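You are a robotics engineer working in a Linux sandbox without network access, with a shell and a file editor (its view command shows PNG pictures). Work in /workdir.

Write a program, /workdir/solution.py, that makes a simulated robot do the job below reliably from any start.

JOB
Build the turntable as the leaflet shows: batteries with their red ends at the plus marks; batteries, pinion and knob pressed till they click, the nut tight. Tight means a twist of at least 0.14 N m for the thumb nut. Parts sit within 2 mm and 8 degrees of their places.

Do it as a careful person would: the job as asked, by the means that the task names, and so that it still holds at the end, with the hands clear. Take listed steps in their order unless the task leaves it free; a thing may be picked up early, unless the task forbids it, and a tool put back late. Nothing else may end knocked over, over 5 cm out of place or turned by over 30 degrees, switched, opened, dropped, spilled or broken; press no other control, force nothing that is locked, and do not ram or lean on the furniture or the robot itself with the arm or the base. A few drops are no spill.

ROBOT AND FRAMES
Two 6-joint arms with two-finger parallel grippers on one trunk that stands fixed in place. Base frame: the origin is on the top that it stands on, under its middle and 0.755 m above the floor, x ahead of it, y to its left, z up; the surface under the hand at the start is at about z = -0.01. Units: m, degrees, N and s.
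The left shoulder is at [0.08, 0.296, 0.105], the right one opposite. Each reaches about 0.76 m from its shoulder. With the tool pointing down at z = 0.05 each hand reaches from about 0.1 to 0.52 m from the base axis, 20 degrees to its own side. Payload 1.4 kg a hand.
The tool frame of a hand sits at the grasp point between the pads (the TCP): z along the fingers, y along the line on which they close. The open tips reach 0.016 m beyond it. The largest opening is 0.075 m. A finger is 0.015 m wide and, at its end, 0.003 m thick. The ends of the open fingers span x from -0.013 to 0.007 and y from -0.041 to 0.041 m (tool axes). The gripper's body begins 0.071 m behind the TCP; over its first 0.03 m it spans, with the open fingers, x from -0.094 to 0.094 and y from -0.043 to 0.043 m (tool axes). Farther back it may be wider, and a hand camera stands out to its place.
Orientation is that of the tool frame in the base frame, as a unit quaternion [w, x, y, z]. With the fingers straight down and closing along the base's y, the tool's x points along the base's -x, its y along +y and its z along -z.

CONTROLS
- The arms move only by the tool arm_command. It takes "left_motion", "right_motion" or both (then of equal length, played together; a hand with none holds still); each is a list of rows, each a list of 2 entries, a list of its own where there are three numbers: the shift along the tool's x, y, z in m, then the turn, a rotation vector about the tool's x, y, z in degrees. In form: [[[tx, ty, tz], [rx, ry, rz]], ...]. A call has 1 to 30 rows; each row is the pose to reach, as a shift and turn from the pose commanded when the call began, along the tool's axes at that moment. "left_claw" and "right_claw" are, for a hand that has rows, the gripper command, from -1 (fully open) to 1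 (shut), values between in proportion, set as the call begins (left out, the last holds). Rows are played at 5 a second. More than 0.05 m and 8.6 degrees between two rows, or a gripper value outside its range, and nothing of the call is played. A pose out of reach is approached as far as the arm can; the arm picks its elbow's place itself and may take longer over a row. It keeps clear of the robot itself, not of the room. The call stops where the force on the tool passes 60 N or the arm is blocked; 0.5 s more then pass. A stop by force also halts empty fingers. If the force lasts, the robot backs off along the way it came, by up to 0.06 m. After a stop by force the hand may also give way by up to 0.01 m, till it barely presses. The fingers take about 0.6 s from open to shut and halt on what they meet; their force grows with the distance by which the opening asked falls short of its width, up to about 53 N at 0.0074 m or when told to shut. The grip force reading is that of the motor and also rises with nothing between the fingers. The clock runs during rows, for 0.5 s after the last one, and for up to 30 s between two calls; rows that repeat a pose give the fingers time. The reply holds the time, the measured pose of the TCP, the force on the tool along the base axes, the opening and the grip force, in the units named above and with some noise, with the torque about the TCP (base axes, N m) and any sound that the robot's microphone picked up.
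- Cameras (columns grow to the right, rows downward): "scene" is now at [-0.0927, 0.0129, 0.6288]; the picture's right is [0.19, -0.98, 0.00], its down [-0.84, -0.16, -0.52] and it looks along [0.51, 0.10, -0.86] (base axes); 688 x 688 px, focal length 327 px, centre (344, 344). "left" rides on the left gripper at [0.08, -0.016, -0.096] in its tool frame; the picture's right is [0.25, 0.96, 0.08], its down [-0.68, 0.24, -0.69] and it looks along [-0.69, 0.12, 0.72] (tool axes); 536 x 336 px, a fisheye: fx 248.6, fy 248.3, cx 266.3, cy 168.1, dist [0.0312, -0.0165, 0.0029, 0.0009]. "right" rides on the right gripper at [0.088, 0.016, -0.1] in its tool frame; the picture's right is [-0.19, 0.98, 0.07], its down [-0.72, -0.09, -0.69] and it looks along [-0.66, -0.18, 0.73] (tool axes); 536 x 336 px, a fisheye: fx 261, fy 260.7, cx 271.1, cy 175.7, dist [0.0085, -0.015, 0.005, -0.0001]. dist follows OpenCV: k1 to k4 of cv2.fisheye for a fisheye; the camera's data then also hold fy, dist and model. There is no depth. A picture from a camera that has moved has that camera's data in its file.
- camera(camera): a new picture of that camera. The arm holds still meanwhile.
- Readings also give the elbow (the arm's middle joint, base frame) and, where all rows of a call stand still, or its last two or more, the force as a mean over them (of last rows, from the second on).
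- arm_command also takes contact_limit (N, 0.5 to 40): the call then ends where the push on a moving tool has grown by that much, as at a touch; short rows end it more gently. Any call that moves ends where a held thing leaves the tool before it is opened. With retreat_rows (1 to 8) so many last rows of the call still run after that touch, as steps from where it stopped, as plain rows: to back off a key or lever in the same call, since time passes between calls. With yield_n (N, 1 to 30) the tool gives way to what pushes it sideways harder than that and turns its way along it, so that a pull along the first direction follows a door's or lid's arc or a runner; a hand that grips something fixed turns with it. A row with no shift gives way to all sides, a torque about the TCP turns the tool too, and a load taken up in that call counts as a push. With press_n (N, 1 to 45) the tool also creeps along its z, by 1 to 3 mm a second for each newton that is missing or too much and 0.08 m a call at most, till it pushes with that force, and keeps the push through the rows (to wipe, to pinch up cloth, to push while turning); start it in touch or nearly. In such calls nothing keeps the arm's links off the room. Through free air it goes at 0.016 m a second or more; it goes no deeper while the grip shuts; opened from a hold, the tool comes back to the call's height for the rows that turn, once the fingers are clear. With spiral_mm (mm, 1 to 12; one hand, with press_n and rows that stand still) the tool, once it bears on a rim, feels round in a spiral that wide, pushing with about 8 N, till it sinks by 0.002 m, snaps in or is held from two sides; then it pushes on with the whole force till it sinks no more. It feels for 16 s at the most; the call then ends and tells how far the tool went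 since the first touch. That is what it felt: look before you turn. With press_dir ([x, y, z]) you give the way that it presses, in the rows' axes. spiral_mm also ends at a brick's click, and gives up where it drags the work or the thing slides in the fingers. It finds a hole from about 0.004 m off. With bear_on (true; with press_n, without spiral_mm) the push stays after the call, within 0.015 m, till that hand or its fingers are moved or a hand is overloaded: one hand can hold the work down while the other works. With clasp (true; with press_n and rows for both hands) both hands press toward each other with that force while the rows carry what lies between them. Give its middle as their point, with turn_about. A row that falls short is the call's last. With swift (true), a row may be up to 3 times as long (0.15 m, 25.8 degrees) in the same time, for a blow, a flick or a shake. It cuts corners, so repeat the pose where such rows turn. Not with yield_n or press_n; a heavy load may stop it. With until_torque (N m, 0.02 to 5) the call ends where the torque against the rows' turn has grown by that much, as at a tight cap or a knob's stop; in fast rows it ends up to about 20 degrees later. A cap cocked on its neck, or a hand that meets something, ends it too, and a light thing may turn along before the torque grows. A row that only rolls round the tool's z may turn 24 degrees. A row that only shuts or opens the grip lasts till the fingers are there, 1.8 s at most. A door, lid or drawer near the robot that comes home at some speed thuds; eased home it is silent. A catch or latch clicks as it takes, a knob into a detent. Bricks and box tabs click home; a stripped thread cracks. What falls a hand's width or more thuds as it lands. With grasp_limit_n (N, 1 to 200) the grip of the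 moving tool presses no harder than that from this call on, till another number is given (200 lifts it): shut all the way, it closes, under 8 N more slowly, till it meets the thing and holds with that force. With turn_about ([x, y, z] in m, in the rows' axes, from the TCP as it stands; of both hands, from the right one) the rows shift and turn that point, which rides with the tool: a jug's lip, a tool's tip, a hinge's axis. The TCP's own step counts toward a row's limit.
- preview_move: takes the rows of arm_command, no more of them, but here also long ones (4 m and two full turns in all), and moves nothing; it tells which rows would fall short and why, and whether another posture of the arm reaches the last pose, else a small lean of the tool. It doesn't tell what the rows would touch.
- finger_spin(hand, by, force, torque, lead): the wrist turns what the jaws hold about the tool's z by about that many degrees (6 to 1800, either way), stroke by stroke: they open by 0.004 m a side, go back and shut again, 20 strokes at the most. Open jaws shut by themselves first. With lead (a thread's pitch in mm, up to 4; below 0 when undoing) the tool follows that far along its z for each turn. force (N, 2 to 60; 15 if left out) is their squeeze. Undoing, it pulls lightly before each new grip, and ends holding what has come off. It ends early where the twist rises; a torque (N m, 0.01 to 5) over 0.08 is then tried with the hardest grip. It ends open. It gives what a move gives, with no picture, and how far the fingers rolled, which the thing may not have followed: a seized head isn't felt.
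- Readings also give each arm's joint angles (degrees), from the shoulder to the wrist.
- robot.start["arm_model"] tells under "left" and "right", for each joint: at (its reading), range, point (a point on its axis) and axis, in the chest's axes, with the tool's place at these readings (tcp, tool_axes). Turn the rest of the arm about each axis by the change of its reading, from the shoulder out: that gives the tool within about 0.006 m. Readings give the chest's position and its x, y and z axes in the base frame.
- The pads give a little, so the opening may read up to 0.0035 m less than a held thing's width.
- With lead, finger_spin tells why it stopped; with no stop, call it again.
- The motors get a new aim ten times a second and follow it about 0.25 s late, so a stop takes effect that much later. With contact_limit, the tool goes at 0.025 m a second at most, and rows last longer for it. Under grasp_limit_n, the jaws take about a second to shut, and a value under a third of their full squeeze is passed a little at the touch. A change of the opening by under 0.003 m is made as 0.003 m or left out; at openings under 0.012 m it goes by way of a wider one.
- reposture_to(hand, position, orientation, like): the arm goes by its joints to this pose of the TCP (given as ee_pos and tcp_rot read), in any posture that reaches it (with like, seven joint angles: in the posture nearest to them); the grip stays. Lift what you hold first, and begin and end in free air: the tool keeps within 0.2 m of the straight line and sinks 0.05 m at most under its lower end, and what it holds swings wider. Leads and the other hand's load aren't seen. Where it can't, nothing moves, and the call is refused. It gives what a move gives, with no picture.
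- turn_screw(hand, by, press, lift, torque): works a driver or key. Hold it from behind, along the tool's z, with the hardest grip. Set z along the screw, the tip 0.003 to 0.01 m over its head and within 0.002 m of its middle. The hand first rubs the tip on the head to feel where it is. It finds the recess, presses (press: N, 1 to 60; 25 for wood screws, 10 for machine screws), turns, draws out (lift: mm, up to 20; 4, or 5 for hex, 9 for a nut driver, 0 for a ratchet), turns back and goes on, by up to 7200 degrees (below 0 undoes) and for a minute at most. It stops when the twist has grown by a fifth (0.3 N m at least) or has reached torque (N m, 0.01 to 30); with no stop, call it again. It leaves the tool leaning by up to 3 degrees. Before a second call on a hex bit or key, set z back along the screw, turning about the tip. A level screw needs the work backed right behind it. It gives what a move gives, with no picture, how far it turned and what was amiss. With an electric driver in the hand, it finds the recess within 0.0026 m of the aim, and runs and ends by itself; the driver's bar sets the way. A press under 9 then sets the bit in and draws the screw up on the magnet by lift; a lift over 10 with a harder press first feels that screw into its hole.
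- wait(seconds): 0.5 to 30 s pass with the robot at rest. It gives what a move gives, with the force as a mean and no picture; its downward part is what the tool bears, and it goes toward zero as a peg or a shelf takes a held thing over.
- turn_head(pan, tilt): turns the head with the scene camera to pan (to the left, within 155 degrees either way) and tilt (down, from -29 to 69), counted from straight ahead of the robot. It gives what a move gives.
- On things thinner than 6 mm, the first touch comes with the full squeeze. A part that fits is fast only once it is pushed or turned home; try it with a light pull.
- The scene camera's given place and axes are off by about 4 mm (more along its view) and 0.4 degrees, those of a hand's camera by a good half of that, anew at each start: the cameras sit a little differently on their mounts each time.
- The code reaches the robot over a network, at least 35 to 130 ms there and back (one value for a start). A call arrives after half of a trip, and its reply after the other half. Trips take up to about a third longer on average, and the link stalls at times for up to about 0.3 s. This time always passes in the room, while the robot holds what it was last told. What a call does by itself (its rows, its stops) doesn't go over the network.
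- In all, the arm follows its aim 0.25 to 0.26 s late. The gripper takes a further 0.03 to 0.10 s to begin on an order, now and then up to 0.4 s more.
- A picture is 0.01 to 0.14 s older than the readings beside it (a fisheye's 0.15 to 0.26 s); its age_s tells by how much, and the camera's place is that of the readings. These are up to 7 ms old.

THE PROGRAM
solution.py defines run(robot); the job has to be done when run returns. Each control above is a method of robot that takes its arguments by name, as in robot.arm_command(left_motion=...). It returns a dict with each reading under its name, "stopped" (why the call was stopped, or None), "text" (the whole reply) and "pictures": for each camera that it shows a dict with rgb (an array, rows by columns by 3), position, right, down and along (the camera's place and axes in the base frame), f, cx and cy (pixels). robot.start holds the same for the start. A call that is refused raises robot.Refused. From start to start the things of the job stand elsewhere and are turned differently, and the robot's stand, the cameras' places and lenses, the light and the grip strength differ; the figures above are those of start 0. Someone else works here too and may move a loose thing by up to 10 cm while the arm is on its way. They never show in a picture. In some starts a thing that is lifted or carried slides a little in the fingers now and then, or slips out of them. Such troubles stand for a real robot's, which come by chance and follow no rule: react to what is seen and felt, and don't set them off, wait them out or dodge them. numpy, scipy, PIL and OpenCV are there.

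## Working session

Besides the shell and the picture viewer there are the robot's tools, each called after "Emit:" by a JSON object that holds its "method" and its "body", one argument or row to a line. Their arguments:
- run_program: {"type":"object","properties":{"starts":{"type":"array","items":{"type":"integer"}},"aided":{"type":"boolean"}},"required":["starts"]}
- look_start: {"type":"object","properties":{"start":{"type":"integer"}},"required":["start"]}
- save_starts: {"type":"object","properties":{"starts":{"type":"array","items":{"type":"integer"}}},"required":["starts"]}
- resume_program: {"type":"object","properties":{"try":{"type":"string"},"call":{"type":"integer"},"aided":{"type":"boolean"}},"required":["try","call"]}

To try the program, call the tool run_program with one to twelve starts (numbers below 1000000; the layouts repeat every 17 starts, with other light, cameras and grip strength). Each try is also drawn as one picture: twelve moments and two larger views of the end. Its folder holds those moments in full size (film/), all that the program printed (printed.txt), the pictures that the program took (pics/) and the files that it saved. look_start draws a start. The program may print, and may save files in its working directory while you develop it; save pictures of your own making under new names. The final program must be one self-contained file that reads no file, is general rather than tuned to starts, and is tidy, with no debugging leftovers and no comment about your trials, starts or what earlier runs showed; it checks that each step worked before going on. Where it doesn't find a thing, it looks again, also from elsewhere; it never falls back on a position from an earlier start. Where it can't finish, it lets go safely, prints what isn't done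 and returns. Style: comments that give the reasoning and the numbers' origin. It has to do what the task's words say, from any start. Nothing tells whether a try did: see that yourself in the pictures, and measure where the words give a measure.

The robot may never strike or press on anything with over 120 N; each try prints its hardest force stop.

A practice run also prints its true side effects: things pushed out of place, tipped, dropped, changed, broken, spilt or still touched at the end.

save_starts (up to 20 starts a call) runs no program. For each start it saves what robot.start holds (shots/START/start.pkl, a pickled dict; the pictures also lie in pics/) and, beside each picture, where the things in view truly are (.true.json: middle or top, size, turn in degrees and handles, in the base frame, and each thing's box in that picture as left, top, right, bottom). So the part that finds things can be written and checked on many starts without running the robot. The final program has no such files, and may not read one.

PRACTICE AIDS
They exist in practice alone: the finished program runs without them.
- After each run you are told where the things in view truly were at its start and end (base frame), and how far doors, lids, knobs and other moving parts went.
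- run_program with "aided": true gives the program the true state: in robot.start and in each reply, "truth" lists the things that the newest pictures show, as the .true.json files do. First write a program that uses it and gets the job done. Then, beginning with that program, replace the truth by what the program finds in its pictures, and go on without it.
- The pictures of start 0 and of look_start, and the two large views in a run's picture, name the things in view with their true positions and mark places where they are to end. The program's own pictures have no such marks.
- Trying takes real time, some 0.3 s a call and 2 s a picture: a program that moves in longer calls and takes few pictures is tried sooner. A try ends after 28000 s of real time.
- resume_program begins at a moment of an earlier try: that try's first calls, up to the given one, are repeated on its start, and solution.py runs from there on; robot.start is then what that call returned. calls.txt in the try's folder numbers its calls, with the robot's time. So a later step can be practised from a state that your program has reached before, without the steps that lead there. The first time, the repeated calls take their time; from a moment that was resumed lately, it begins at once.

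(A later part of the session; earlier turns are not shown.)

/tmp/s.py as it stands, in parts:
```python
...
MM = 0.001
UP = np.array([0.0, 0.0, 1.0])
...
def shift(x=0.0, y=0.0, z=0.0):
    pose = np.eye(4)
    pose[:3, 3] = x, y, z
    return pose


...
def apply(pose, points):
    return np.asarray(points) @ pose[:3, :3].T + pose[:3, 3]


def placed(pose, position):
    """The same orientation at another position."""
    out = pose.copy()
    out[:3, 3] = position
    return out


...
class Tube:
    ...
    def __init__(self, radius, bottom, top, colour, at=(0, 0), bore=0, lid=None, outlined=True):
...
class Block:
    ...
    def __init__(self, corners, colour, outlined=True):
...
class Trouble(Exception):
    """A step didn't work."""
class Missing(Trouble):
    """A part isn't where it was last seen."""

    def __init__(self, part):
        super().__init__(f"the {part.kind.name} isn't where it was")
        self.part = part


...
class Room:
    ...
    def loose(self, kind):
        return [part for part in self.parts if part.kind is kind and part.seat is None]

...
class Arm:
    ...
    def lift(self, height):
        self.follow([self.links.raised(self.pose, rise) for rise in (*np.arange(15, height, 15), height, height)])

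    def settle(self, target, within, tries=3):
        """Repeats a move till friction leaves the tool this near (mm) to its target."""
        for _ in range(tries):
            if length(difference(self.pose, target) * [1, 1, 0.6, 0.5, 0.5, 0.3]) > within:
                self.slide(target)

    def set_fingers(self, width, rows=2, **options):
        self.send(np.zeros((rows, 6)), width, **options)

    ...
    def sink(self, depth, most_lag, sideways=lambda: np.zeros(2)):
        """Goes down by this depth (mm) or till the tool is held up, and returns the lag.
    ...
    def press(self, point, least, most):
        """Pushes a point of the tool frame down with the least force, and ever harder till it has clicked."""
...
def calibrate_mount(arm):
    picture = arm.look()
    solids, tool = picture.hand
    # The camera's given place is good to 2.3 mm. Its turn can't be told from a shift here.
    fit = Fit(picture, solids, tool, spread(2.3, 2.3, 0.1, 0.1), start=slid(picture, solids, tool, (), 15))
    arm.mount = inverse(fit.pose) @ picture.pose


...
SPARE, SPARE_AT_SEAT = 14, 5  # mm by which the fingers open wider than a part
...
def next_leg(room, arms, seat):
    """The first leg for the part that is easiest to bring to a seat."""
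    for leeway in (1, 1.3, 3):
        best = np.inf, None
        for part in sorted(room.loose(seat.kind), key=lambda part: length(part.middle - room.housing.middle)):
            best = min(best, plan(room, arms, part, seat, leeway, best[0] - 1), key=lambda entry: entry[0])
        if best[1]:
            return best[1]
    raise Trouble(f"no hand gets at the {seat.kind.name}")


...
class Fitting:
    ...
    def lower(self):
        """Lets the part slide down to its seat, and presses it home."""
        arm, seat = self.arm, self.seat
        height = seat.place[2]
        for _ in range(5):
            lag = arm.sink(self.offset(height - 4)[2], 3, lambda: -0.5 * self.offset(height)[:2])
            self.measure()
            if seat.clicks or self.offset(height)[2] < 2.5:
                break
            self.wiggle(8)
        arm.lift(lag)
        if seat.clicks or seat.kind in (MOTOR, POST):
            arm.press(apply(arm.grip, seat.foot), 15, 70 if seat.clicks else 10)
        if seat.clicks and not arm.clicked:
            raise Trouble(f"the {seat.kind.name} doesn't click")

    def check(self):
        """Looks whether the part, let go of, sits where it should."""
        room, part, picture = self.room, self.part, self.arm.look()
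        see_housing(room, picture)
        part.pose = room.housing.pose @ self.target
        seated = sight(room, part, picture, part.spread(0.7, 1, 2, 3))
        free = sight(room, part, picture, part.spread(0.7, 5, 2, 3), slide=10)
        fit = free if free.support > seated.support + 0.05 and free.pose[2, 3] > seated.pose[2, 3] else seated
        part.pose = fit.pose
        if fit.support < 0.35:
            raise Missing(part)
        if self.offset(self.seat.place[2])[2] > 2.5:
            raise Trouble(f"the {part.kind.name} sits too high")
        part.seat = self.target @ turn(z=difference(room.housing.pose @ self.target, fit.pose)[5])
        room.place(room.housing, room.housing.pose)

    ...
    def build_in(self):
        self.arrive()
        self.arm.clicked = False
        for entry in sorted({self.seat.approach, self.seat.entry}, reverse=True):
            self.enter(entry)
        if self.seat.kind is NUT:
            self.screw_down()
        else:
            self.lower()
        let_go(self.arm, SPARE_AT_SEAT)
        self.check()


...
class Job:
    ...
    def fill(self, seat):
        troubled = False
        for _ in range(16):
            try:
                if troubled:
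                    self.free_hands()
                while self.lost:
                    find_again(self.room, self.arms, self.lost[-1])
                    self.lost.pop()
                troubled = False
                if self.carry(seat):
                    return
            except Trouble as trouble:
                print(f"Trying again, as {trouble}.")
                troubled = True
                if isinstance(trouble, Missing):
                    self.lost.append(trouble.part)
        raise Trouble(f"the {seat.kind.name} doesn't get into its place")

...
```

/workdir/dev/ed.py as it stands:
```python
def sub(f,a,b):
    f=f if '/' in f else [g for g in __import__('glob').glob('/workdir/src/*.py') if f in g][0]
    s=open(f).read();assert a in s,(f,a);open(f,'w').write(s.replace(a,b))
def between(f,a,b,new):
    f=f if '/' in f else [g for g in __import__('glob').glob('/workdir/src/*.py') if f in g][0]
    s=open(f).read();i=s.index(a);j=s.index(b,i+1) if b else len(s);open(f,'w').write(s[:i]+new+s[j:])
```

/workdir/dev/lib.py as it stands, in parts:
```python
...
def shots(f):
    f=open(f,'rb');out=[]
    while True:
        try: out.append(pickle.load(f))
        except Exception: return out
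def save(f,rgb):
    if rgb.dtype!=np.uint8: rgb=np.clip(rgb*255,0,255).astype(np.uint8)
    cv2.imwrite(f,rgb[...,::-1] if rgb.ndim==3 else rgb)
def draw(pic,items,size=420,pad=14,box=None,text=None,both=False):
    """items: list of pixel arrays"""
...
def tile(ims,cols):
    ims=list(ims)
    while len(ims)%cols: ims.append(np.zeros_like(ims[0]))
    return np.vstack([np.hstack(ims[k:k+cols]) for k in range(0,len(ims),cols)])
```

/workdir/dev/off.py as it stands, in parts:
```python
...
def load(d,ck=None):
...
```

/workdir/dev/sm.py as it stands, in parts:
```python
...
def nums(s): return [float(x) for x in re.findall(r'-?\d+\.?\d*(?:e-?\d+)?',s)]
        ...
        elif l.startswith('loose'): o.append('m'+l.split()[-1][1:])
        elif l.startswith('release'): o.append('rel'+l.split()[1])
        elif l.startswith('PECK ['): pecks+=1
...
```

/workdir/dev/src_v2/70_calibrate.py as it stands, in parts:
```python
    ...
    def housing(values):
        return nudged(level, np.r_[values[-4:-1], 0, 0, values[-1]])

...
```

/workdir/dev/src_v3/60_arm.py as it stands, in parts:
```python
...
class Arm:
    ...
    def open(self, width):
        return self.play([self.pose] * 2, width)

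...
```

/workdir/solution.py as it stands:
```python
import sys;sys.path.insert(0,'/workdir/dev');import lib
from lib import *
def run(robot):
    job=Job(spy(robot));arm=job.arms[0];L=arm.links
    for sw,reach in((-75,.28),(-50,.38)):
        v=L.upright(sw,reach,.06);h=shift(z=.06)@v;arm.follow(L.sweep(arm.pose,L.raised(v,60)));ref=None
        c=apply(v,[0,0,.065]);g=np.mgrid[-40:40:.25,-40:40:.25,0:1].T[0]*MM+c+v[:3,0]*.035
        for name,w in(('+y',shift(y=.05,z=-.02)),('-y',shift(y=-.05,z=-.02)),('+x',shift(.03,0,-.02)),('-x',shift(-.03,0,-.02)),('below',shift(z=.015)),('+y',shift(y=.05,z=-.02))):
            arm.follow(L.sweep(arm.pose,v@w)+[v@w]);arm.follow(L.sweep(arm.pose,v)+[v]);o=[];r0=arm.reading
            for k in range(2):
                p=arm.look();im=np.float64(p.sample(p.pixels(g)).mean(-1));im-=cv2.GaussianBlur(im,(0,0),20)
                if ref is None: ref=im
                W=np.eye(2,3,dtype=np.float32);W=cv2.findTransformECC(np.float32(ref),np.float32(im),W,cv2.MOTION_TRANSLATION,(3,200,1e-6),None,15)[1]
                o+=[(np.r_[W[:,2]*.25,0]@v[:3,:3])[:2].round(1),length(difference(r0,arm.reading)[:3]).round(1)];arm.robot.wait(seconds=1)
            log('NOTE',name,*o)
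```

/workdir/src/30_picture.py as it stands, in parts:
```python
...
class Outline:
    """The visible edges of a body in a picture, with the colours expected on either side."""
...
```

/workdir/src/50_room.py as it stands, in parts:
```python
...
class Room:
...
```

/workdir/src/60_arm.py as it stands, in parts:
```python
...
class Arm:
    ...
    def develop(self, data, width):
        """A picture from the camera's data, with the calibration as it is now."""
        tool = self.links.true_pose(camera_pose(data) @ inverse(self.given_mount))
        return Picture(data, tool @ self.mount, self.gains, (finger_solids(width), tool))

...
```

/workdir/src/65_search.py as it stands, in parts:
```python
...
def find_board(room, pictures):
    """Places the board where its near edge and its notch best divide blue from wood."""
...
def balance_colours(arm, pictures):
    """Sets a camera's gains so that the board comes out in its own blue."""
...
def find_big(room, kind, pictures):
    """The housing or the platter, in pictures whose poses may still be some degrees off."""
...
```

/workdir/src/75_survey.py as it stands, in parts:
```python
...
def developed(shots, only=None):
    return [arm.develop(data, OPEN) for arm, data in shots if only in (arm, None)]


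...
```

```bash
cd /workdir && sed -n 600,712p runs/039_start43/log.txt | grep -v "camera\|^way\|preview\|^housing" | sed 's/  */ /g;s/\[ /[/g' | cut -c1-140 | awk '/CHECKPOINT/{n=0} {a[n++]=$0} END{for(i=0;i<n;i++)print a[i]}' | grep -v "^ #.* l 2 \[.* 2\.5\]" | head -70; python dev/sm.py 039_start43 | grep -i batt | cut -c1-220
```

```text
CHECKPOINT battery 243 t 570.4 cpu 173 00:47:03
plan battery [490.77 22.18 8.28] inf []
plan battery [398.23 -63.94 2.48] 3.7 [[397.0, -40.0, -3.0], (0, -90.0, 25.0), [233.0, 238.0, 19.0]]
 #244 t574.4 l 12 [-289.5 55.5 27.6] {'claw': 0.25} -> [340.1 -76.9 79.4] F [-2.3, 3.6, -1.3] w 28.2 0.1 
loose battery [1.08 -4.71 7.54] [-0.32 -1.65 0.02] 1.0 76 mark 0.96
 #246 t575.8 l 3 [1.3 49.7 18.6] -> [388.6 -76.5 60.5] F [-2.1, 3.1, -1.1] w 28.2 0.0 
loose battery [0.87 -0.56 -1.55] [-0.07 -0.64 0.04] 0.51 90 mark 0.49
 #248 t576.9 l 2 [3.7 2.3 16.6] -> [390.1 -77.1 39.6] F [2.3, -2.2, -0.1] w 28.2 0.0 
 #249 t577.9 l 2 [-1.3 0.9 -3.4] -> [390.9 -77. 41.9] F [-0.7, -0.2, -1.0] w 28.2 0.0 
 #250 t578.9 l 2 [4.7 -0.1 16.5] -> [392.5 -79.3 28.4] F [1.7, -3.1, 1.0] w 28.2 0.1 
 #251 t579.9 l 2 [4.3 -1.5 6.7] -> [390.6 -78.7 24.7] F [-5.0, 5.2, -1.7] w 28.2 0.0 
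at grasp [-1.43 -0.43 -3.4 -0.46 -0.09 0.03]
TRUTH battery [0.397, -0.064, 0.007] -86.0 15 belief-true [3.2 -5.1 2.1] foot in housing 
 #253 t581.9 l 5 [0. 0. 0.] {'claw': 1.0} -> [390.8 -77.8 24.8] F [-1.9, 1.2, -0.3] w 13.2 53.7 
 #254 t583.2 l 4 [-15. 0.9 -47.6] -> [390.2 -77.3 74.6] F [-2.5, 3.0, -1.0] w 13.2 53.8 
slid? 0.65 80 [0. -0.04 -1.26 0.05 -3.62 -0. ]
load battery [25.78 0.26 14.5 ] [-1. 0. 0.] [-0.49 0.26 0.71 -0.01 -0.01 0.01] 0.6 80
release 0.5 [-39.5 -11.94 136.62 50.81 3.86 -46.01]
 #256 t586.5 l 12 [265.3 -142.2 -128.8] -> [227.1 202.9 112.3] F [1.2, -0.4, 0.0] w 13.2 54.0 
load battery [25.75 0.58 14.34] [-1. -0. -0.] [-0.65 0.58 0.75 0.13 -0.09 0.02] 0.78 80
 #258 t588.3 l 4 [4.2 -3.7 47.8] -> [230.8 204.7 64.7] F [-2.4, 0.4, 0.9] w 13.2 53.6 
 #259 t589.2 l 2 [0.2 -2.3 0.4] -> [228.8 205.3 63.5] F [0.3, 0.2, 0.9] w 13.2 54.4 
 #260 t591.8 l 10 [-0.1 -2. 12.4] -> [227.7 204.7 51.3] F [-0.7, 0.2, -0.4] w 13.2 54.0 
load battery [25.72 0.3 14.43] [-1. -0. -0.] [-0.56 0.3 0.78 0.02 -0.09 0.01] 0.86 78
PECK hover [0.08 1.24 3.87]
 #262 t594.9 l 10 [-1. -1. 5.9] -> [227.7 202.8 45.6] F [-0.3, -0.2, 2.2] w 13.2 54.0 
load battery [25.55 0.46 14.51] [-1. -0. -0.] [-0.48 0.46 0.94 0.04 -0.1 0.02] 0.77 57
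PECK [0. 0.] [-0.22 -0.51 -3.4 ] 3.4 [-0.8 -0.9 4. ]
TRUTH battery [0.232, 0.218, 0.032] -85.0 6 belief-true [2.4 -4.9 -3.8] foot in housing [-52.91 3.19 21. ]
 #266 t599.9 l 10 [-0.8 0.8 -3.3] -> [227.3 203.5 44.6] F [-0.3, 0.6, 0.7] w 13.2 53.9 
load battery [27.23 0.28 12.54] [-1. -0. 0.] [0.07 -0.01 -0.2 -0.02 0.22 -0. ] 0.86 51
PECK [0. 0.] [-0.31 1.8 -1.63] 1.8 [-0.4 0. 1.6]
TRUTH battery [0.232, 0.219, 0.032] -85.0 6 belief-true [2. -4.1 -2.2] foot in housing [-52.84 4.17 21. ]
 #269 t603.9 l 10 [-2. 0.4 -1.7] -> [228.7 200.1 43.7] F [0.1, 0.8, -0.1] w 13.2 54.0 
load battery [28.67 0.23 10.91] [-1. -0. 0.01] [0.03 0.1 -0.23 0.08 0.24 -0. ] 0.91 54
PECK [0. 0.] [0.75 -0.92 -6.22] 1.7 [-0.6 -0.8 2.6]
TRUTH battery [0.234, 0.215, 0.026] -85.0 6 belief-true [1.2 -1.8 -0.7] foot in housing [-51.16 0.04 15. ]
 #274 t608.2 l 2 [-0.1 0.2 -1.7] -> [229. 200.2 38. ] F [-0.7, -0.2, 1.5] w 13.2 54.0 
 #275 t609.2 l 2 [0.6 -0.8 2.4] -> [228.9 200.2 37.4] F [-0.5, -1.0, 2.2] w 13.2 53.7 
 #276 t610.2 l 2 [0.7 -0.7 2.4] -> [228.9 200.1 36.2] F [-0.5, -1.1, 3.7] w 13.2 54.0 
load battery [28.6 0.26 10.85] [-1. -0. 0.01] [-0.03 0.13 -0.16 0.08 0.29 -0. ] 0.83 54
LOWER [0.73 -0.86 4.52] 3.2 [-0.5 -1.1 3.7]
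TRUTH battery [0.234, 0.215, 0.024] -85.0 6 belief-true [1.2 -2. -0.1] foot in housing [-51.16 0.08 13. ]
 #279 t612.9 l 3 [1.8 -7. 5.1] -> [228.1 199.4 36.1] F [0.5, -1.2, 4.9] w 13.2 53.9 
 #280 t614.0 l 3 [1.9 -7. 5. ] -> [227.4 199.5 33.6] F [-0.2, -1.1, 9.0] w 13.2 54.0 
 #281 t615.2 l 3 [2. -6.9 5. ] -> [227.1 199. 33. ] F [-0.4, -0.5, 11.7] w 13.2 54.2 
 #282 t616.4 l 3 [2.1 -6.9 4.9] -> [226.2 198.5 32.9] F [1.9, -0.5, 17.5] w 13.2 53.7 
 #283 t617.6 l 3 [2.2 -6.8 4.9] -> [225. 198.6 31.5] F [2.0, 1.1, 20.8] w 13.2 54.1 
 #284 t618.9 l 3 [2.3 -6.8 4.8] -> [223.6 199.7 28.9] F [1.2, 0.3, 23.0] w 13.2 54.2 
 #285 t620.0 l 3 [2.4 -6.7 4.8] -> [223.3 199.7 28.4] F [1.3, 0.7, 27.2] w 13.2 54.0 
 #286 t621.2 l 3 [2.5 -6.6 4.7] -> [222.8 199.9 28. ] F [1.0, -0.1, 31.8] w 13.1 54.2 
 #287 t622.4 l 3 [2.6 -6.6 4.7] -> [222.3 199.4 27.5] F [3.0, 0.6, 35.4] w 13.1 53.9 
 #288 t623.6 l 3 [2.6 -6.5 4.6] -> [222.3 199.7 27. ] F [0.6, 0.4, 40.9] w 13.1 54.1 
 #289 t624.8 l 3 [2.7 -6.5 4.6] -> [221.7 198.9 26.5] F [2.2, 0.1, 45.3] w 13.1 54.1 
 #290 t626.0 l 3 [2.8 -6.4 4.5] -> [221.3 198.7 26. ] F [1.4, 1.3, 48.2] w 13.1 54.0 
 #291 t627.2 l 3 [2.9 -6.4 4.4] -> [220.7 198.4 25.8] F [4.2, -0.5, 52.9] w 13.1 54.3 
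 #292 t631.0 l 16 [-31.8 69. -79.9] -> [228.3 200.1 33.8] F [-0.7, 0.9, 1.6] w 13.2 54.2 
PRESS False
TROUBLE the battery doesn't click
 #293 t632.4 l 4 [-2.4 4.9 -39.8] -> [225.6 201.4 71.7] F [1.0, 0.2, -0.5] w 13.2 53.8 
 #294 t633.6 l 3 [0. 0. 0.] {'grasp_limit_n': 200, 'claw': 1.0} -> [225.6 201.4 71.7] F [-0.4, 0.1, -0.8] w 13.2 53.7 
battery #207 m.93 m.84 rel3.5 P1 low3.2 <snap F8.8> SEAT1.4/0.87 load0.76 hous0.77
battery #243 m.96 m.49 rel0.5 P3 low4.5 TROUBLE the battery doesn't click rel0.0 down5.7 m.8 load0.60 hous0.76
battery #317 m.93 m.74 rel0.5 P3 low5.2 <snap F9.1> SEAT1.3/0.88 load0.52 hous0.77
battery #362 m.74 m.51 rel2.1 down7.2 m.52 load0.87
battery #488 m.84 m.59 rel3.8 P2 low6.6 TROUBLE the battery doesn't click rel0.1 down7.0 m.76 load0.61 hous0.78
battery #553 m.93 m.76 rel1.9 P1 low4.4 <snap F23.2> SEAT1.2/0.61 load0.66 hous0.75
```

```bash
cd /workdir && python - <<'E'
import sys;sys.path.insert(0,'dev')
from ed import *
sub('90_','''        if seat.clicks and not arm.clicked:
            raise Trouble(f"the {seat.kind.name} doesn't click")
''','''
    def push_home(self):
        """Presses on the part's top, in case that the fingers that held it have met the housing first."""
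        arm, tips = self.arm, 16 * MM * UP
        top = apply(self.room.housing.pose, self.seat.place * MM)
        top[2] = apply(self.part.pose, self.part.kind.skin)[:, 2].max()
        arm.set_fingers(4, rows=4)  # so the fingertips straddle a round back or a shaft
        for height in (15, 5):
            arm.settle(placed(arm.pose, top + height * MM * UP) @ shift(*-tips), 1)
        arm.lift(arm.sink(12, 3))
        arm.press(tips, 15, 70)
        log('NOTE push_home', arm.clicked)
        arm.lift(30)
        arm.set_fingers(self.part.kind.width + SPARE)
        if not arm.clicked:
            raise Trouble(f"the {self.part.kind.name} doesn't click")
''')
sub('90_','''        self.check()
''','''        if self.seat.clicks and not self.arm.clicked:
            self.push_home()
        self.check()
''')
sub('90_','''        """Looks whether the part, let go of, sits where it should."""''','''        """Looks whether the part, let go of, sits where it should. A click is proof enough."""''')
sub('90_','if fit.support < 0.35:','if fit.support < 0.35 and not self.seat.clicks:')
sub('90_','[2] > 2.5:\n            raise','[2] > 2.5 and not self.seat.clicks:\n            raise')
sub('95_','''            except Trouble as trouble:
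                print(f"Trying''','''            except Trouble as trouble:
                print(f"Trying''')
sub('80_','''    raise Trouble(f"no hand gets at the {seat.kind.name}")''','''    # A part that no hand gets at has most likely been seen wrongly.
    raise Missing(room.loose(seat.kind)[0], "is out of both hands' reach")''')
sub('50_','''    def __init__(self, part):
        super().__init__(f"the {part.kind.name} isn't where it was")''','''    def __init__(self, part, what="isn't where it was"):
        super().__init__(f"the {part.kind.name} {what}")''')
sub('50_','''"""A part isn't where it was last seen."""''','''"""A part has to be looked for again."""''')
sub('dev/sm.py',"        elif l.startswith('release')","        elif l.startswith('at grasp'): o.append('g')\n        elif l.startswith('ends'): o.append('ends%.1f/%.1f'%tuple(nums(l.replace('float32','').replace('float64',''))[:2]))\n        elif l.startswith('release')")
E
python dev/build.py /tmp/s.py; dev/stub "troubles=7"
```

```text
undefined set() unused set()
unused in outline {'eye'}
2181 lines
```

Emit:
{"method": "run_program", "body": {
  "starts": [29,64,41,48,40,38,60,51],
  "aided": true
}}

```text
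start 29: the program ran to its end; ended at 1579 s after 1580 calls; force stops 0; side effects: none; picture: runs/042_start29/film.png
truly, at the start (base frame, m): motor middle [0.232, 0.018, 0.008], turned -53.0 degrees; blue gear middle [0.25, 0.589, 0.008], turned 155.0 degrees; yellow gear middle [0.21, 0.385, 0.008], turned -78.0 degrees; red gear middle [0.248, 0.45, 0.01], turned -14.0 degrees; ball post middle [0.115, 0.183, 0.0], turned -87.0 degrees; ball post middle [0.229, 0.511, 0.024], turned 20.0 degrees; ball post middle [0.173, 0.447, 0.024], turned 170.0 degrees; ball post middle [0.174, 0.542, 0.024], turned 88.0 degrees; platter middle [0.334, -0.337, 0.012], turned -12.0 degrees; pinion middle [0.153, -0.024, -0.002], turned 144.0 degrees; battery middle [0.438, -0.131, 0.008], turned 113.0 degrees; battery middle [0.297, -0.059, -0.001], turned 17.0 degrees; battery middle [0.4, -0.035, 0.008], turned 85.0 degrees; thumb nut middle [0.119, -0.354, 0.008], turned 0.0 degrees; speed knob middle [0.161, -0.237, 0.009], turned 60.0 degrees; turntable leaflet middle [0.406, 0.506, 0.133], turned -93.0 degrees
truly, at the end (base frame, m): ball post middle [0.204, 0.256, 0.03], turned -46.0 degrees; ball post middle [0.33, 0.126, 0.03], turned -55.0 degrees; ball post middle [0.199, 0.133, 0.03], turned -16.0 degrees; platter middle [0.268, 0.191, 0.064], turned 153.0 degrees; battery middle [0.19, 0.195, 0.018], turned -92.0 degrees; thumb nut middle [0.119, -0.354, 0.008], turned 0.0 degrees; speed knob middle [0.179, 0.107, 0.051], turned -158.0 degrees; turntable leaflet middle [0.406, 0.506, 0.133], turned -93.0 degrees; turntable housing middle [0.267, 0.192, 0.044], turned -93.0 degrees; blue backdrop board middle [0.316, 0.146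, 0.001], turned -93.0 degrees
Trying again, as the housing isn't where it was.
Trying again, as the housing isn't where it was.
Trying again, as a pose was out of reach.
Trying again, as a pose was out of reach.
Trying again, as a pose was out of reach.
Trying again, as a pose was out of reach.
Trying again, as a pose was out of reach.
Trying again, as a pose was out of reach.
ended Halt('troubles')

start 64: the program ran to its end; ended at 1628 s after 1346 calls; force stops 0; side effects: none; picture: runs/042_start64/film.png
truly, at the start (base frame, m): motor middle [0.344, -0.035, 0.01], turned -77.0 degrees; blue gear middle [0.128, 0.507, 0.001], turned -66.0 degrees; yellow gear middle [0.205, 0.004, 0.001], turned 178.0 degrees; red gear middle [0.345, 0.389, 0.011], turned 173.0 degrees; ball post middle [0.244, 0.319, 0.025], turned -162.0 degrees; ball post middle [0.265, 0.433, 0.025], turned -9.0 degrees; ball post middle [0.221, 0.475, 0.002], turned -100.0 degrees; ball post middle [0.222, 0.509, 0.016], turned 165.0 degrees; platter middle [0.369, -0.355, 0.014], turned 26.0 degrees; pinion middle [0.384, -0.019, 0.0], turned -105.0 degrees; battery middle [0.52, -0.041, 0.01], turned -46.0 degrees; battery middle [0.383, -0.105, 0.001], turned -101.0 degrees; battery middle [0.437, -0.096, 0.009], turned 4.0 degrees; thumb nut middle [0.272, -0.438, 0.01], turned -63.0 degrees; speed knob middle [0.146, -0.314, 0.003], turned 89.0 degrees; turntable housing middle [0.341, 0.149, 0.045], turned -96.0 degrees
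truly, at the end (base frame, m): motor middle [0.378, 0.196, 0.025], turned -92.0 degrees; ball post middle [0.413, 0.204, 0.031], turned 142.0 degrees; ball post middle [0.399, 0.08, 0.031], turned -74.0 degrees; ball post middle [0.282, 0.218, 0.031], turned -115.0 degrees; ball post middle [0.268, 0.095, 0.031], turned 66.0 degrees; platter middle [0.341, 0.149, 0.066], turned 149.0 degrees; pinion middle [0.378, 0.196, 0.037], turned -48.0 degrees; battery middle [0.315, 0.152, 0.02], turned -96.0 degrees; battery middle [0.289, 0.155, 0.02], turned -96.0 degrees; thumb nut middle [0.341, 0.149, 0.085], turned -113.0 degrees; speed knob middle [0.248, 0.069, 0.053], turned -178.0 degrees; turntable leaflet middle [0.496, 0.454, 0.135], turned -96.0 degrees; turntable housing middle [0.341, 0.149, 0.045], turned -96.0 degrees; blue backdrop board middle [0.386, 0.101, 0.003], turned -96.0 degrees; carton leaflet middle [0.233, -0.334, -0.209], turned 174.0 degrees
Trying again, as the speed knob isn't where it was.
built

start 41: the program ran to its end; ended at 3800 s after 2103 calls; force stops 0; side effects: none; picture: runs/042_start41/film.png
truly, at the start (base frame, m): motor middle [0.215, -0.216, 0.018], turned 179.0 degrees; blue gear middle [0.228, 0.357, 0.009], turned -160.0 degrees; yellow gear middle [0.181, 0.617, 0.009], turned -111.0 degrees; red gear middle [0.218, 0.444, 0.01], turned 118.0 degrees; ball post middle [0.17, 0.446, 0.025], turned -171.0 degrees; ball post middle [0.172, 0.485, 0.025], turned -135.0 degrees; ball post middle [0.121, 0.629, 0.025], turned -87.0 degrees; platter middle [0.413, -0.301, 0.013], turned 82.0 degrees; pinion middle [0.267, -0.24, 0.008], turned -110.0 degrees; battery middle [0.495, -0.018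, 0.009], turned 96.0 degrees; battery middle [0.205, -0.27, 0.009], turned -140.0 degrees; battery middle [0.449, -0.143, 0.009], turned 174.0 degrees; speed knob middle [0.212, -0.317, 0.01], turned -34.0 degrees; turntable leaflet middle [0.358, 0.538, 0.134], turned -84.0 degrees; turntable housing middle [0.27, 0.207, 0.045], turned -84.0 degrees; carton leaflet middle [0.266, -0.288, -0.21], turned -174.0 degrees
truly, at the end (base frame, m): motor middle [0.297, 0.262, 0.024], turned -92.0 degrees; blue gear middle [0.313, 0.24, 0.038], turned 102.0 degrees; yellow gear middle [0.181, 0.617, 0.009], turned -111.0 degrees; red gear middle [0.218, 0.444, 0.01], turned 118.0 degrees; ball post middle [0.17, 0.446, 0.025], turned -171.0 degrees; ball post middle [0.149, 0.238, 0.025], turned 152.0 degrees; ball post middle [0.172, 0.485, 0.025], turned -135.0 degrees; ball post middle [0.121, 0.629, 0.025], turned -87.0 degrees; platter middle [0.413, -0.301, 0.013], turned 82.0 degrees; pinion middle [0.297, 0.262, 0.036], turned -26.0 degrees; battery middle [0.244, 0.205, 0.019], turned -83.0 degrees; battery middle [0.193, 0.199, 0.019], turned -84.0 degrees; battery middle [0.218, 0.202, 0.019], turned -84.0 degrees; thumb nut middle [0.372, 0.066, 0.0], turned -132.0 degrees; speed knob middle [0.212, -0.317, 0.01], turned -34.0 degrees; pair of orange shorts middle [-0.015, 0.935, 0.191], its own corners (two of the hem, then the upper outer ends) [[-0.057, 0.941, 0.159], [-0.041, 0.823, 0.159], [0.068, 0.824, 0.162], [0.079, 0.967, 0.16]], the middle of its top edge [0.015, 0.86, 0.159], 18% lying open
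truly, parts that move: top sink unit drawer slides from 0 (shut) to 475 (open) mm: 0 at the start, 0 to 0 on the way, 0 at the end
Trying again, as the yellow gear isn't where it was.
Trying again, as the yellow gear isn't where it was.
Trying again, as a yellow gear isn't to be seen.
Trying again, as a yellow gear isn't to be seen.
Trying again, as a yellow gear isn't to be seen.
Trying again, as a yellow gear isn't to be seen.
Trying again, as a yellow gear isn't to be seen.
Trying again, as a yellow gear isn't to be seen.
ended Halt('troubles')

start 48: the program ran to its end; ended at 1373 s after 958 calls; force stops 0; side effects: none; picture: runs/042_start48/film.png
truly, at the start (base frame, m): motor middle [0.153, -0.14, 0.018], turned 164.0 degrees; blue gear middle [0.307, 0.362, 0.009], turned 53.0 degrees; yellow gear middle [0.286, 0.58, 0.009], turned 109.0 degrees; red gear middle [0.303, 0.449, 0.01], turned 132.0 degrees; ball post middle [0.224, 0.37, 0.025], turned 99.0 degrees; ball post middle [0.251, 0.431, 0.025], turned 46.0 degrees; ball post middle [0.219, 0.465, 0.025], turned 19.0 degrees; ball post middle [0.138, 0.56, 0.016], turned 92.0 degrees; platter middle [0.377, -0.33, 0.013], turned -20.0 degrees; pinion middle [0.28, -0.067, -0.001], turned 178.0 degrees; battery middle [0.477, 0.066, 0.009], turned 91.0 degrees; battery middle [0.364, -0.066, 0.0], turned -42.0 degrees; battery middle [0.378, 0.02, 0.0], turned 170.0 degrees; thumb nut middle [0.2, -0.378, 0.009], turned -56.0 degrees; speed knob middle [0.159, -0.264, 0.01], turned -146.0 degrees; blue backdrop board middle [0.348, 0.154, 0.002], turned -94.0 degrees
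truly, at the end (base frame, m): ball post middle [0.361, 0.133, 0.031], turned -20.0 degrees; ball post middle [0.241, 0.269, 0.031], turned 3.0 degrees; platter middle [0.301, 0.201, 0.065], turned 151.0 degrees; battery middle [0.224, 0.209, 0.019], turned -96.0 degrees; thumb nut middle [0.301, 0.201, 0.084], turned -107.0 degrees; speed knob middle [0.209, 0.121, 0.052], turned 13.0 degrees; turntable leaflet middle [0.448, 0.511, 0.134], turned -94.0 degrees; turntable housing middle [0.301, 0.201, 0.045], turned -96.0 degrees; blue backdrop board middle [0.348, 0.154, 0.002], turned -94.0 degrees
built

start 40: the simulator could not run this start; take another

start 38: the program ran to its end; ended at 1528 s after 1721 calls; force stops 0; side effects: none; picture: runs/042_start38/film.png
truly, at the start (base frame, m): motor middle [0.298, 0.048, 0.008], turned -165.0 degrees; blue gear middle [0.224, 0.656, 0.008], turned 106.0 degrees; yellow gear middle [0.284, 0.378, 0.008], turned 151.0 degrees; red gear middle [0.289, 0.438, 0.01], turned -70.0 degrees; ball post middle [0.209, 0.39, 0.024], turned -82.0 degrees; ball post middle [0.186, 0.419, 0.024], turned 13.0 degrees; ball post middle [0.206, 0.443, 0.024], turned 46.0 degrees; ball post middle [0.201, 0.62, 0.024], turned -111.0 degrees; platter middle [0.395, -0.33, 0.012], turned -42.0 degrees; pinion middle [0.139, -0.206, -0.002], turned -98.0 degrees; battery middle [0.26, -0.378, 0.009], turned 140.0 degrees; battery middle [0.472, -0.108, 0.009], turned -10.0 degrees; battery middle [0.376, -0.068, 0.0], turned -127.0 degrees; thumb nut middle [0.161, -0.356, 0.005], turned 165.0 degrees; speed knob middle [0.381, -0.01, 0.0], turned 85.0 degrees; turntable leaflet middle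 [0.425, 0.511, 0.134], turned -90.0 degrees
truly, at the end (base frame, m): motor middle [0.333, 0.243, 0.023], turned -160.0 degrees; ball post middle [0.233, 0.131, 0.03], turned -30.0 degrees; ball post middle [0.365, 0.13, 0.03], turned -30.0 degrees; platter middle [0.3, 0.193, 0.064], turned 155.0 degrees; battery middle [0.222, 0.193, 0.019], turned -90.0 degrees; battery middle [0.274, 0.193, 0.019], turned -91.0 degrees; thumb nut middle [0.161, -0.356, 0.005], turned 165.0 degrees; speed knob middle [0.215, 0.104, 0.052], turned 70.0 degrees; turntable leaflet middle [0.425, 0.511, 0.134], turned -90.0 degrees; turntable housing middle [0.3, 0.193, 0.044], turned -91.0 degrees; blue backdrop board middle [0.35, 0.148, 0.002], turned -90.0 degrees
truly, parts that move: top sink unit drawer slides from 0 (shut) to 475 (open) mm: 0 at the start, 0 to 0 on the way, 0 at the end
Trying again, as the red gear isn't where it was.
Trying again, as the red gear isn't where it was.
Trying again, as the thumb nut is out of both hands' reach.
Trying again, as the thumb nut is out of both hands' reach.
Trying again, as the thumb nut is out of both hands' reach.
Trying again, as a pose was out of reach.
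Trying again, as a pose was out of reach.
Trying again, as a pose was out of reach.
ended Halt('troubles')

start 60: the simulator could not run this start; take another

start 51: the program ran to its end; ended at 119 s after 88 calls; force stops 0; side effects: none; picture: runs/042_start51/film.png
truly, at the start (base frame, m): motor middle [0.269, 0.044, 0.006], turned 108.0 degrees; blue gear middle [0.03, 0.529, -0.003], turned -86.0 degrees; yellow gear middle [0.256, 0.361, 0.006], turned 21.0 degrees; red gear middle [0.24, 0.456, 0.008], turned -11.0 degrees; ball post middle [0.162, 0.052, 0.013], turned 113.0 degrees; ball post middle [0.177, 0.381, 0.022], turned 61.0 degrees; ball post middle [0.191, 0.437, 0.022], turned 87.0 degrees; ball post middle [0.104, 0.497, -0.002], turned -85.0 degrees; platter middle [0.436, -0.319, 0.01], turned 137.0 degrees; pinion middle [0.247, -0.011, -0.004], turned -47.0 degrees; battery middle [0.458, -0.107, 0.006], turned 42.0 degrees; battery middle [0.237, -0.413, 0.006], turned -1.0 degrees; battery middle [0.33, 0.047, -0.003], turned 174.0 degrees; thumb nut middle [0.204, -0.352, 0.007], turned -64.0 degrees; speed knob middle [0.435, -0.183, 0.007], turned -17.0 degrees; turntable housing middle [0.283, 0.191, 0.042], turned -85.0 degrees
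truly, at the end (base frame, m): motor middle [0.269, 0.044, 0.006], turned 108.0 degrees; blue gear middle [0.03, 0.529, -0.003], turned -86.0 degrees; yellow gear middle [0.256, 0.361, 0.006], turned 21.0 degrees; red gear middle [0.24, 0.456, 0.008], turned -11.0 degrees; ball post middle [0.162, 0.052, 0.013], turned 113.0 degrees; ball post middle [0.177, 0.381, 0.022], turned 61.0 degrees; ball post middle [0.191, 0.437, 0.022], turned 87.0 degrees; ball post middle [0.104, 0.497, -0.002], turned -85.0 degrees; platter middle [0.436, -0.319, 0.01], turned 137.0 degrees; pinion middle [0.247, -0.011, -0.004], turned -47.0 degrees; battery middle [0.458, -0.107, 0.006], turned 42.0 degrees; battery middle [0.237, -0.413, 0.006], turned -1.0 degrees; battery middle [0.33, 0.047, -0.003], turned 174.0 degrees; thumb nut middle [0.204, -0.352, 0.007], turned -64.0 degrees; speed knob middle [0.435, -0.183, 0.007], turned -17.0 degrees; turntable leaflet middle [0.379, 0.52, 0.132], turned -85.0 degrees
ended Trouble("the housing or the platter isn't to be seen")
```

```bash
cd /workdir; python dev/sm.py 042_start29 042_start64 042_start38 042_start48 | cut -c1-200 | sed 's/ hous0\.[6-9][0-9]//'; grep -E "^(big|mount)" runs/042_start51/log.txt | cut -c1-130 | awk 'NR<5||NR%9==0'
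```

```text
== 042_start29
ball post 0 0.42; ball post 1 0.57; ends-0.2/0.0
battery #148 m.53 m.67 g rel3.3 <snap F4.2> P1 low0.8 SEAT0.3/0.89 load0.61
battery #183 m.74 m.75 g rel1.5 P1 low3.8 <snap F6.7> SEAT0.6/0.69 load0.62
battery #218 m.58 m.46 g g rel0.6 down1.1 m.87 load0.51
battery #251 m.76 m.71 g rel2.0 <snap F2.4> P1 low0.3 SEAT0.3/0.74 load0.52
motor #290 m.65 m.63 g rel0.7 P1 low0.4 SEAT0.0/0.82 load0.75
pinion #324 m.75 m.62 g rel0.3 P2 low0.2 <snap F22.3> SEAT-0.3/0.65 load0.58
blue gear #364 m.83 m.73 g rel0.2 P1 low1.1 SEAT0.2/0.77 load0.58
yellow gear #398 m.59 m.62 g rel0.2 P2 low-0.1 SEAT-0.3/0.73 load0.67
red gear #434 m.73 m.69 g rel1.3 P1 low29.1 low28.9 low29.1 low-1.3 SEAT-0.8/0.67 load0.54
ball post #483 m.8 m.71 g g rel0.2 P1 low-1.0 SEAT-0.1/0.82 load0.42
ball post #526 m.8 m.75 g rel0.0 P1 low-0.7 SEAT-0.1/0.72 load0.42
ball post #562 m.83 m.79 g rel0.1 P2 low-0.8 SEAT-0.0/0.76 load0.44
ball post #603 m.7 m.46 g rel0.6 down8.5 m.64 load0.42
ball post #625 m.75 m.82 g rel11.3 down2.2 m.9 load0.80
ball post #649 m.82 m.76 g g rel0.1 P1 low-1.7 SEAT-0.1/0.74 load0.42
platter #702 m.88 m.86 g rel0.0 down9.0 m.41 load0.86
platter #724 m.54 m.42 g rel0.1 TROUBLE the housing isn't where it was rel0.0 down10.4 m.37 load0.43 hous0.32
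platter #774 m.53 m.41 g rel0.1 TROUBLE the housing isn't where it was rel0.0 down13.0 m.78 load0.48 hous0.37
platter #818 m.95 m.96 g g rel0.1 P3 low0.1 SEAT-0.0/0.79 load0.81
speed knob #863 m.99 m.98 g rel0.0 down1.7 m.93 load0.96
speed knob #901 m.99 m.99 g rel0.2 P1 low0.7 <snap F31.0> SEAT0.3/0.79 load0.88 hous0.50
thumb nut #939 m.74 m.87 OOR#1005 OOR#1006 OOR#1007 OOR#1008 TROUBLE a pose was out of reach
thumb nut #1009 m.94 m.81 OOR#1127 TROUBLE a pose was out of reach
thumb nut #1128 m.97 m.78 OOR#1242 TROUBLE a pose was out of reach
thumb nut #1243 m.78 m.88 OOR#1357 TROUBLE a pose was out of reach
thumb nut #1358 m.97 m.82 OOR#1468 TROUBLE a pose was out of reach
thumb nut #1469 m.98 m.85 OOR#1577 TROUBLE a pose was out of reach Traceback (most recent call last): Traceback (most recent call last):
CHECKPOINT thumb nut 1469 t 1557.2 cpu 340 03:12:54
== 042_start64
ball post 1 0.59; ends-0.3/0.2 ends0.3/0.8
battery #150 m.91 m.93 g g g rel2.3 P1 low6.0 <snap F9.9> SEAT0.6/0.9 load0.73
battery #196 m.76 m.59 g rel0.8 P3 low6.3 <snap F20.9> SEAT0.3/0.91 load0.67
battery #237 m.79 m.71 g g g rel0.3 down2.1 m.71 load0.64
battery #557 m.74 m.65 g rel1.2 P1 low4.4 <snap F17.7> SEAT0.1/0.51 load0.58
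motor #595 m.68 m.54 g rel0.4 P2 low-0.3 SEAT0.0/0.87 load0.75
pinion #634 m.64 m.59 g rel0.3 P2 low0.2 <snap F39.5> NOTE push_home True SEAT-0.2/0.59 load0.48
blue gear #702 m.68 m.82 g rel0.2 P2 low0.6 SEAT0.5/0.81 load0.64
yellow gear #736 m.6 m.54 g g g rel0.2 P2 low0.3 SEAT-0.2/0.76 load0.59
red gear #786 m.68 m.66 g g rel1.1 P1 low29.2 low1.5 SEAT-0.8/0.66 load0.57
ball post #834 m.75 m.75 g rel0.2 P2 low0.2 SEAT-0.1/0.86 load0.41
ball post #874 m.75 m.71 g rel0.1 P2 low0.1 SEAT-0.0/0.78 load0.28
ball post #915 m.83 m.76 g rel0.1 P1 low-0.5 SEAT-0.1/0.84 load0.27
ball post #951 m.68 m.82 g rel12.2 down1.2 m.83 load0.73
ball post #978 m.8 m.79 g rel0.1 P1 low-1.2 SEAT-0.2/0.82 load0.45
platter #1014 m.99 m.99 g rel0.0 down7.7 m.36 load0.87
platter #1045 m.92 m.95 g rel0.3 P2 low0.2 SEAT0.2/0.95 load0.93
speed knob #1084 m.82 m.87 g g g TROUBLE the speed knob isn't where it was ends0.2/0.8
speed knob #1127 m.91 m.93 g g g rel0.8 down2.2 m.78 load1.00
speed knob #1161 m.87 m.81 g rel8.6 P1 low3.6 <snap F13.1> SEAT0.0/0.97 load0.73 hous0.56
thumb nut #1203 m.88 m.89 g rel3.1 down4.3 m.66 load0.90
thumb nut #1231 m.85 m.62 g rel0.4 P2 n n n n n n n n n n TIGHT [0.   0.06 0.15 0.18 0.29 0.33 0.42 0.37] SEAT0.2/0.9 BUILT load0.75
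CHECKPOINT thumb nut 1231 t 1384.9 cpu 271 03:07:24
== 042_start38
motor 1 0.45; motor 2 0.65;
battery #144 m.93 m.62 g rel3.5 P1 low5.8 <snap F23.9> SEAT0.4/0.79 load0.58
battery #183 m.74 m.79 g g g rel0.0 down2.7 m.72 load0.77
battery #219 m.83 m.87 g rel1.8 P1 low5.7 <snap F10.9> SEAT0.4/0.88 load0.70
battery #258 m.77 m.74 g rel3.2 down6.5 m.95 load0.90
battery #406 m.85 m.88 g rel2.0 P1 low6.7 <snap F13.4> SEAT0.3/0.67 load0.51
motor #444 m.57 m.5 g g rel0.2 P1 low-0.1 SEAT-0.0/0.78 load0.67
pinion #483 m.88 m.62 g rel0.0 down1.5 m.69 load0.61
pinion #520 m.8 m.65 g rel0.6 P1 low0.8 <snap F14.1> SEAT-0.0/0.71 load0.42
blue gear #554 m.82 m.82 g rel0.2 P1 low1.5 SEAT0.6/0.79 load0.56
yellow gear #588 m.66 m.69 g g rel0.2 P1 low-1.4 SEAT-0.1/0.78 load0.68
red gear #629 m.54 m.51 g TROUBLE the red gear isn't where it was
red gear #651 m.59 m.54 g TROUBLE the red gear isn't where it was red gear 1 0.53; red gear 2 0.5;
red gear #682 m.55 m.6 g g rel1.5 P1 low29.2 low-0.7 SEAT-1.0/0.64 load0.49
ball post #733 m.86 m.78 g rel0.2 P1 low-0.6 SEAT-0.1/0.83 load0.46
ball post #770 m.76 m.61 g rel0.1 P1 low-0.4 SEAT-0.1/0.71 load0.37
ball post #806 m.74 m.7 g rel0.1 P1 low-2.3 SEAT-0.2/0.83 load0.51
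ball post #845 m.79 m.75 g g rel0.0 P1 low-0.8 SEAT-0.1/0.76 load0.27
platter #890 m.97 m.96 g rel0.0 down8.9 m.91 load0.87
platter #914 m.79 m.82 g rel0.2 P3 low0.5 SEAT0.0/0.73 load0.76 hous0.59
speed knob #955 m.94 m.98 g g rel0.2 P2 low1.4 <snap F42.6> SEAT0.3/1.0 load0.93 hous0.46
thumb nut #1007 TROUBLE the thumb nut is out of both hands' reach
thumb nut #1112 TROUBLE the thumb nut is out of both hands' reach
thumb nut #1217 TROUBLE the thumb nut is out of both hands' reach
thumb nut #1316 OOR#1443 m.85 OOR#1445 m.91 OOR#1447 TROUBLE a pose was out of reach
thumb nut #1448 m.85 OOR#1578 m.84 OOR#1580 TROUBLE a pose was out of reach
thumb nut #1581 m.87 OOR#1717 m.8 OOR#1719 TROUBLE a pose was out of reach Traceback (most recent call last): Traceback (most recent call last):
CHECKPOINT thumb nut 1581 t 1506.5 cpu 322 03:09:27
== 042_start48
battery #141 m.61 m.67 g rel7.6 P1 low6.5 <snap F7.2> SEAT0.8/0.71 load0.67
battery #178 m.66 m.63 g rel0.1 down1.8 m.62 load0.64
battery #204 m.85 m.71 g rel2.4 P1 low4.8 <snap F4.0> SEAT0.4/0.82 load0.60
battery #243 m.81 m.77 g g g rel0.8 P1 low7.1 <snap F8.7> SEAT0.6/0.71 load0.59
motor #291 m.69 m.52 g rel0.4 P2 low1.7 SEAT0.3/0.88 load0.70
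pinion #329 m.69 m.54 g rel0.4 P2 low0.7 <snap F10.9> SEAT0.0/0.7 load0.66
blue gear #367 m.63 m.6 g rel0.2 P2 low0.5 SEAT0.6/0.79 load0.63
yellow gear #403 m.88 m.79 g rel0.2 P1 low-0.1 SEAT-0.0/0.7 load0.72
red gear #437 m.65 m.63 g rel1.6 P2 low-0.4 SEAT-0.1/0.55 load0.54
ball post #485 m.64 m.52 g rel0.4 P1 low1.5 SEAT0.1/0.83 load0.33
ball post #520 m.82 m.77 g rel0.1 P1 low0.2 SEAT0.1/0.75 load0.30
ball post #558 m.79 m.79 g rel0.1 P1 low-0.0 SEAT-0.0/0.75 load0.35
ball post #596 m.82 m.75 g g rel0.1 P1 low0.1 SEAT-0.1/0.84 load0.55 hous0.58
platter #640 m.94 m.96 g rel0.0 down9.7 m.47 load0.83
platter #670 m.93 m.95 g rel0.2 P2 low0.7 SEAT0.3/0.98 load0.93 hous0.00
speed knob #712 m.67 m.75 g rel0.4 down4.0 m.99 load1.00
speed knob #755 m.98 m.99 g rel0.1 P1 low1.1 <snap F12.9> SEAT0.3/0.8 load0.68 hous0.56
thumb nut #792 m.65 m.56 g rel3.1 down4.6 m.75 load0.65
thumb nut #820 m.75 m.66 g rel0.4 P4 n n n n n n n n n n TIGHT [ 0.   -0.03  0.05  0.03  0.08  0.1   0.12  0.1   0.15  0.1   0.12  0.16  0.11  0.14  0.17  0.3 ] n TIGHT [0.   0.01 0.17 0.25 0.34 0.38 
CHECKPOINT thumb nut 820 t 1084.3 cpu 175 02:59:36
mount left [-0.78 -2.06 -1.22  0.07 -0.01 -0.05] 0.8796296296296297
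mount right [-1.68 -3.82  2.77  0.01 -0.01  0.  ] 0.7906976744186046
big housing 0 [0.79 0.79 0.8  0.22 0.27 0.28 0.28 0.35 0.3  0.22 0.25 0.28]
big platter 0 [0.53 0.6  0.6  0.57 0.58 0.58 0.55 0.59 0.6  0.55 0.6  0.56]
big platter 15 [0.32 0.15 0.51 0.3  0.1  0.49 0.33 0.1  0.5  0.26 0.12 0.53]
big platter -30 [0.33 0.12 0.51 0.3  0.14 0.51 0.3  0.13 0.56 0.31 0.14 0.59]
big platter 15 [0.18 0.27 0.33 0.15 0.31 0.32 0.17 0.23 0.3  0.13 0.2  0.3 ]
big platter -30 [0.13 0.29 0.33 0.16 0.26 0.29 0.16 0.23 0.31 0.14 0.31 0.34]
big platter 15 [0.53 0.47 0.5  0.53 0.46 0.53 0.57 0.47 0.52 0.57 0.47 0.5 ]
big platter -30 [0.57 0.43 0.57 0.57 0.46 0.52 0.56 0.45 0.51 0.57 0.46 0.52]
```

```bash
cd /workdir && cat > dev/tbig.py <<'E'
import sys;sys.path.insert(0,'/workdir/dev')
from off import *
def first_round(d):
    f=open(d+'/shots.pk','rb');sh=[pickle.load(f) for _ in range(16)];room=Room();arms=[]
    class R: start=None
    for side in('left','right'):
        s=[s for s in sh if s['cam']==side][0];R.start=dict(s['read'],pictures={side:s});a=Arm(R,side,room);arms.append(a)
        a.look=lambda a=a,s=s:a.develop(s,a.width);calibrate_mount(a)
    A={a.side:a for a in arms};S=[(A[s['cam']],s) for s in sh[2:16]];find_board(room,developed(S))
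    for a in arms: balance_colours(a,developed(S,a))
    return room,developed(S)
if __name__=='__main__':
    ims=[]
    for r in sys.argv[1:]:
        room,P=first_round('runs/'+r);old=sight;L=[]
        def sg(room,part,v,*a,**k):
            f=old(room,part,v,*a,**k);L.append((f,v));return f
        lib.sight=sg;print(r,bool(find_big(room,PLATTER,P)),np.array([f.support for f,v in L[:3]]),len(L),max([f.support for f,v in L[12:36]]or[0]));lib.sight=old
        ims+=[draw(v,[Outline(v,PLATTER.solids,f.pose,[v.hand]).pixels],430,text=f'{f.support:.2f}') for f,v in L[:3]]
    save('/tmp/a.png',tile(ims[:6],3))
E
python dev/tbig.py 042_start51 042_start48; grep -E "^(FIND|TROUBLE|loose|TRUTH|no view|plan)" runs/042_start41/log.txt | grep -E "yellow|no view" | head -24 | sed 's/  */ /g' | cut -c1-140
```

```text
042_start51 False [0.54 0.54 0.58] 216 0.5142857142857142
042_start48 True [0.97 0.95 0.94] 12 0
no view [-0. 0.64 0. ]
FIND yellow gear 0 0.48 [175.92 620.54 11.45] [-0. -0.03 1. ]
FIND yellow gear 1 0.32 [176.35 619.55 12.53] [-0.01 -0.02 1. ]
FIND yellow gear 2 0.33 [176.26 620.15 13.62] [-0.01 -0.02 1. ]
FIND yellow gear 3 0.33 [176.26 620.15 13.62] [-0.01 -0.02 1. ]
FIND yellow gear 4 0.38 [178.37 619.06 12.95] [ 0. -0.02 1. ]
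FIND yellow gear 5 0.44 [176.17 618.98 12.48] [ 0.01 -0.02 1. ]
plan yellow gear [176.17 618.98 12.48] 2.2 [[176.0, 619.0, 5.0], (0, 0.0, 11.0), [306.0, 212.0, 37.0]]
loose yellow gear [1.27 1.95 0.46] [ 0.07 0.09 -0.02] 0.88 103 mark 0.28
loose yellow gear [-0.38 -0.62 0.5 ] [-0.01 0.21 0. ] 0.82 115 mark 0.25
TROUBLE the yellow gear isn't where it was
FIND yellow gear 0 0.35 [180.19 619.41 9.35] [ 0.03 -0.02 1. ]
FIND yellow gear 1 0.3 [177.28 619.2 12.23] [-0.02 -0.02 1. ]
FIND yellow gear 2 0.32 [177.25 619.74 13.45] [-0. -0.02 1. ]
FIND yellow gear 3 0.32 [177.25 619.74 13.45] [-0. -0.02 1. ]
FIND yellow gear 4 0.36 [178.61 619.34 13.1 ] [-0. -0.02 1. ]
FIND yellow gear 5 0.42 [175.97 619.19 11.77] [ 0.01 -0.03 1. ]
FIND yellow gear 6 0.42 [175.97 619.19 11.77] [ 0.01 -0.03 1. ]
plan yellow gear [175.97 619.19 11.77] 2.2 [[176.0, 619.0, 5.0], (0, 0.0, 11.0), [306.0, 212.0, 37.0]]
loose yellow gear [3.14 1.07 1.12] [ 0.13 0.15 -0.09] 0.9 104 mark 0.3
loose yellow gear [-1.63 0.35 -0.1 ] [0.16 0.57 0.17] 0.82 114 mark 0.25
TROUBLE the yellow gear isn't where it was
FIND yellow gear 0 0.31 [179.92 619.42 8.99] [ 0.03 -0.02 1. ]
FIND yellow gear 1 0.25 [-62.27 708.26 12.71] [0.03 0.08 1. ]
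```

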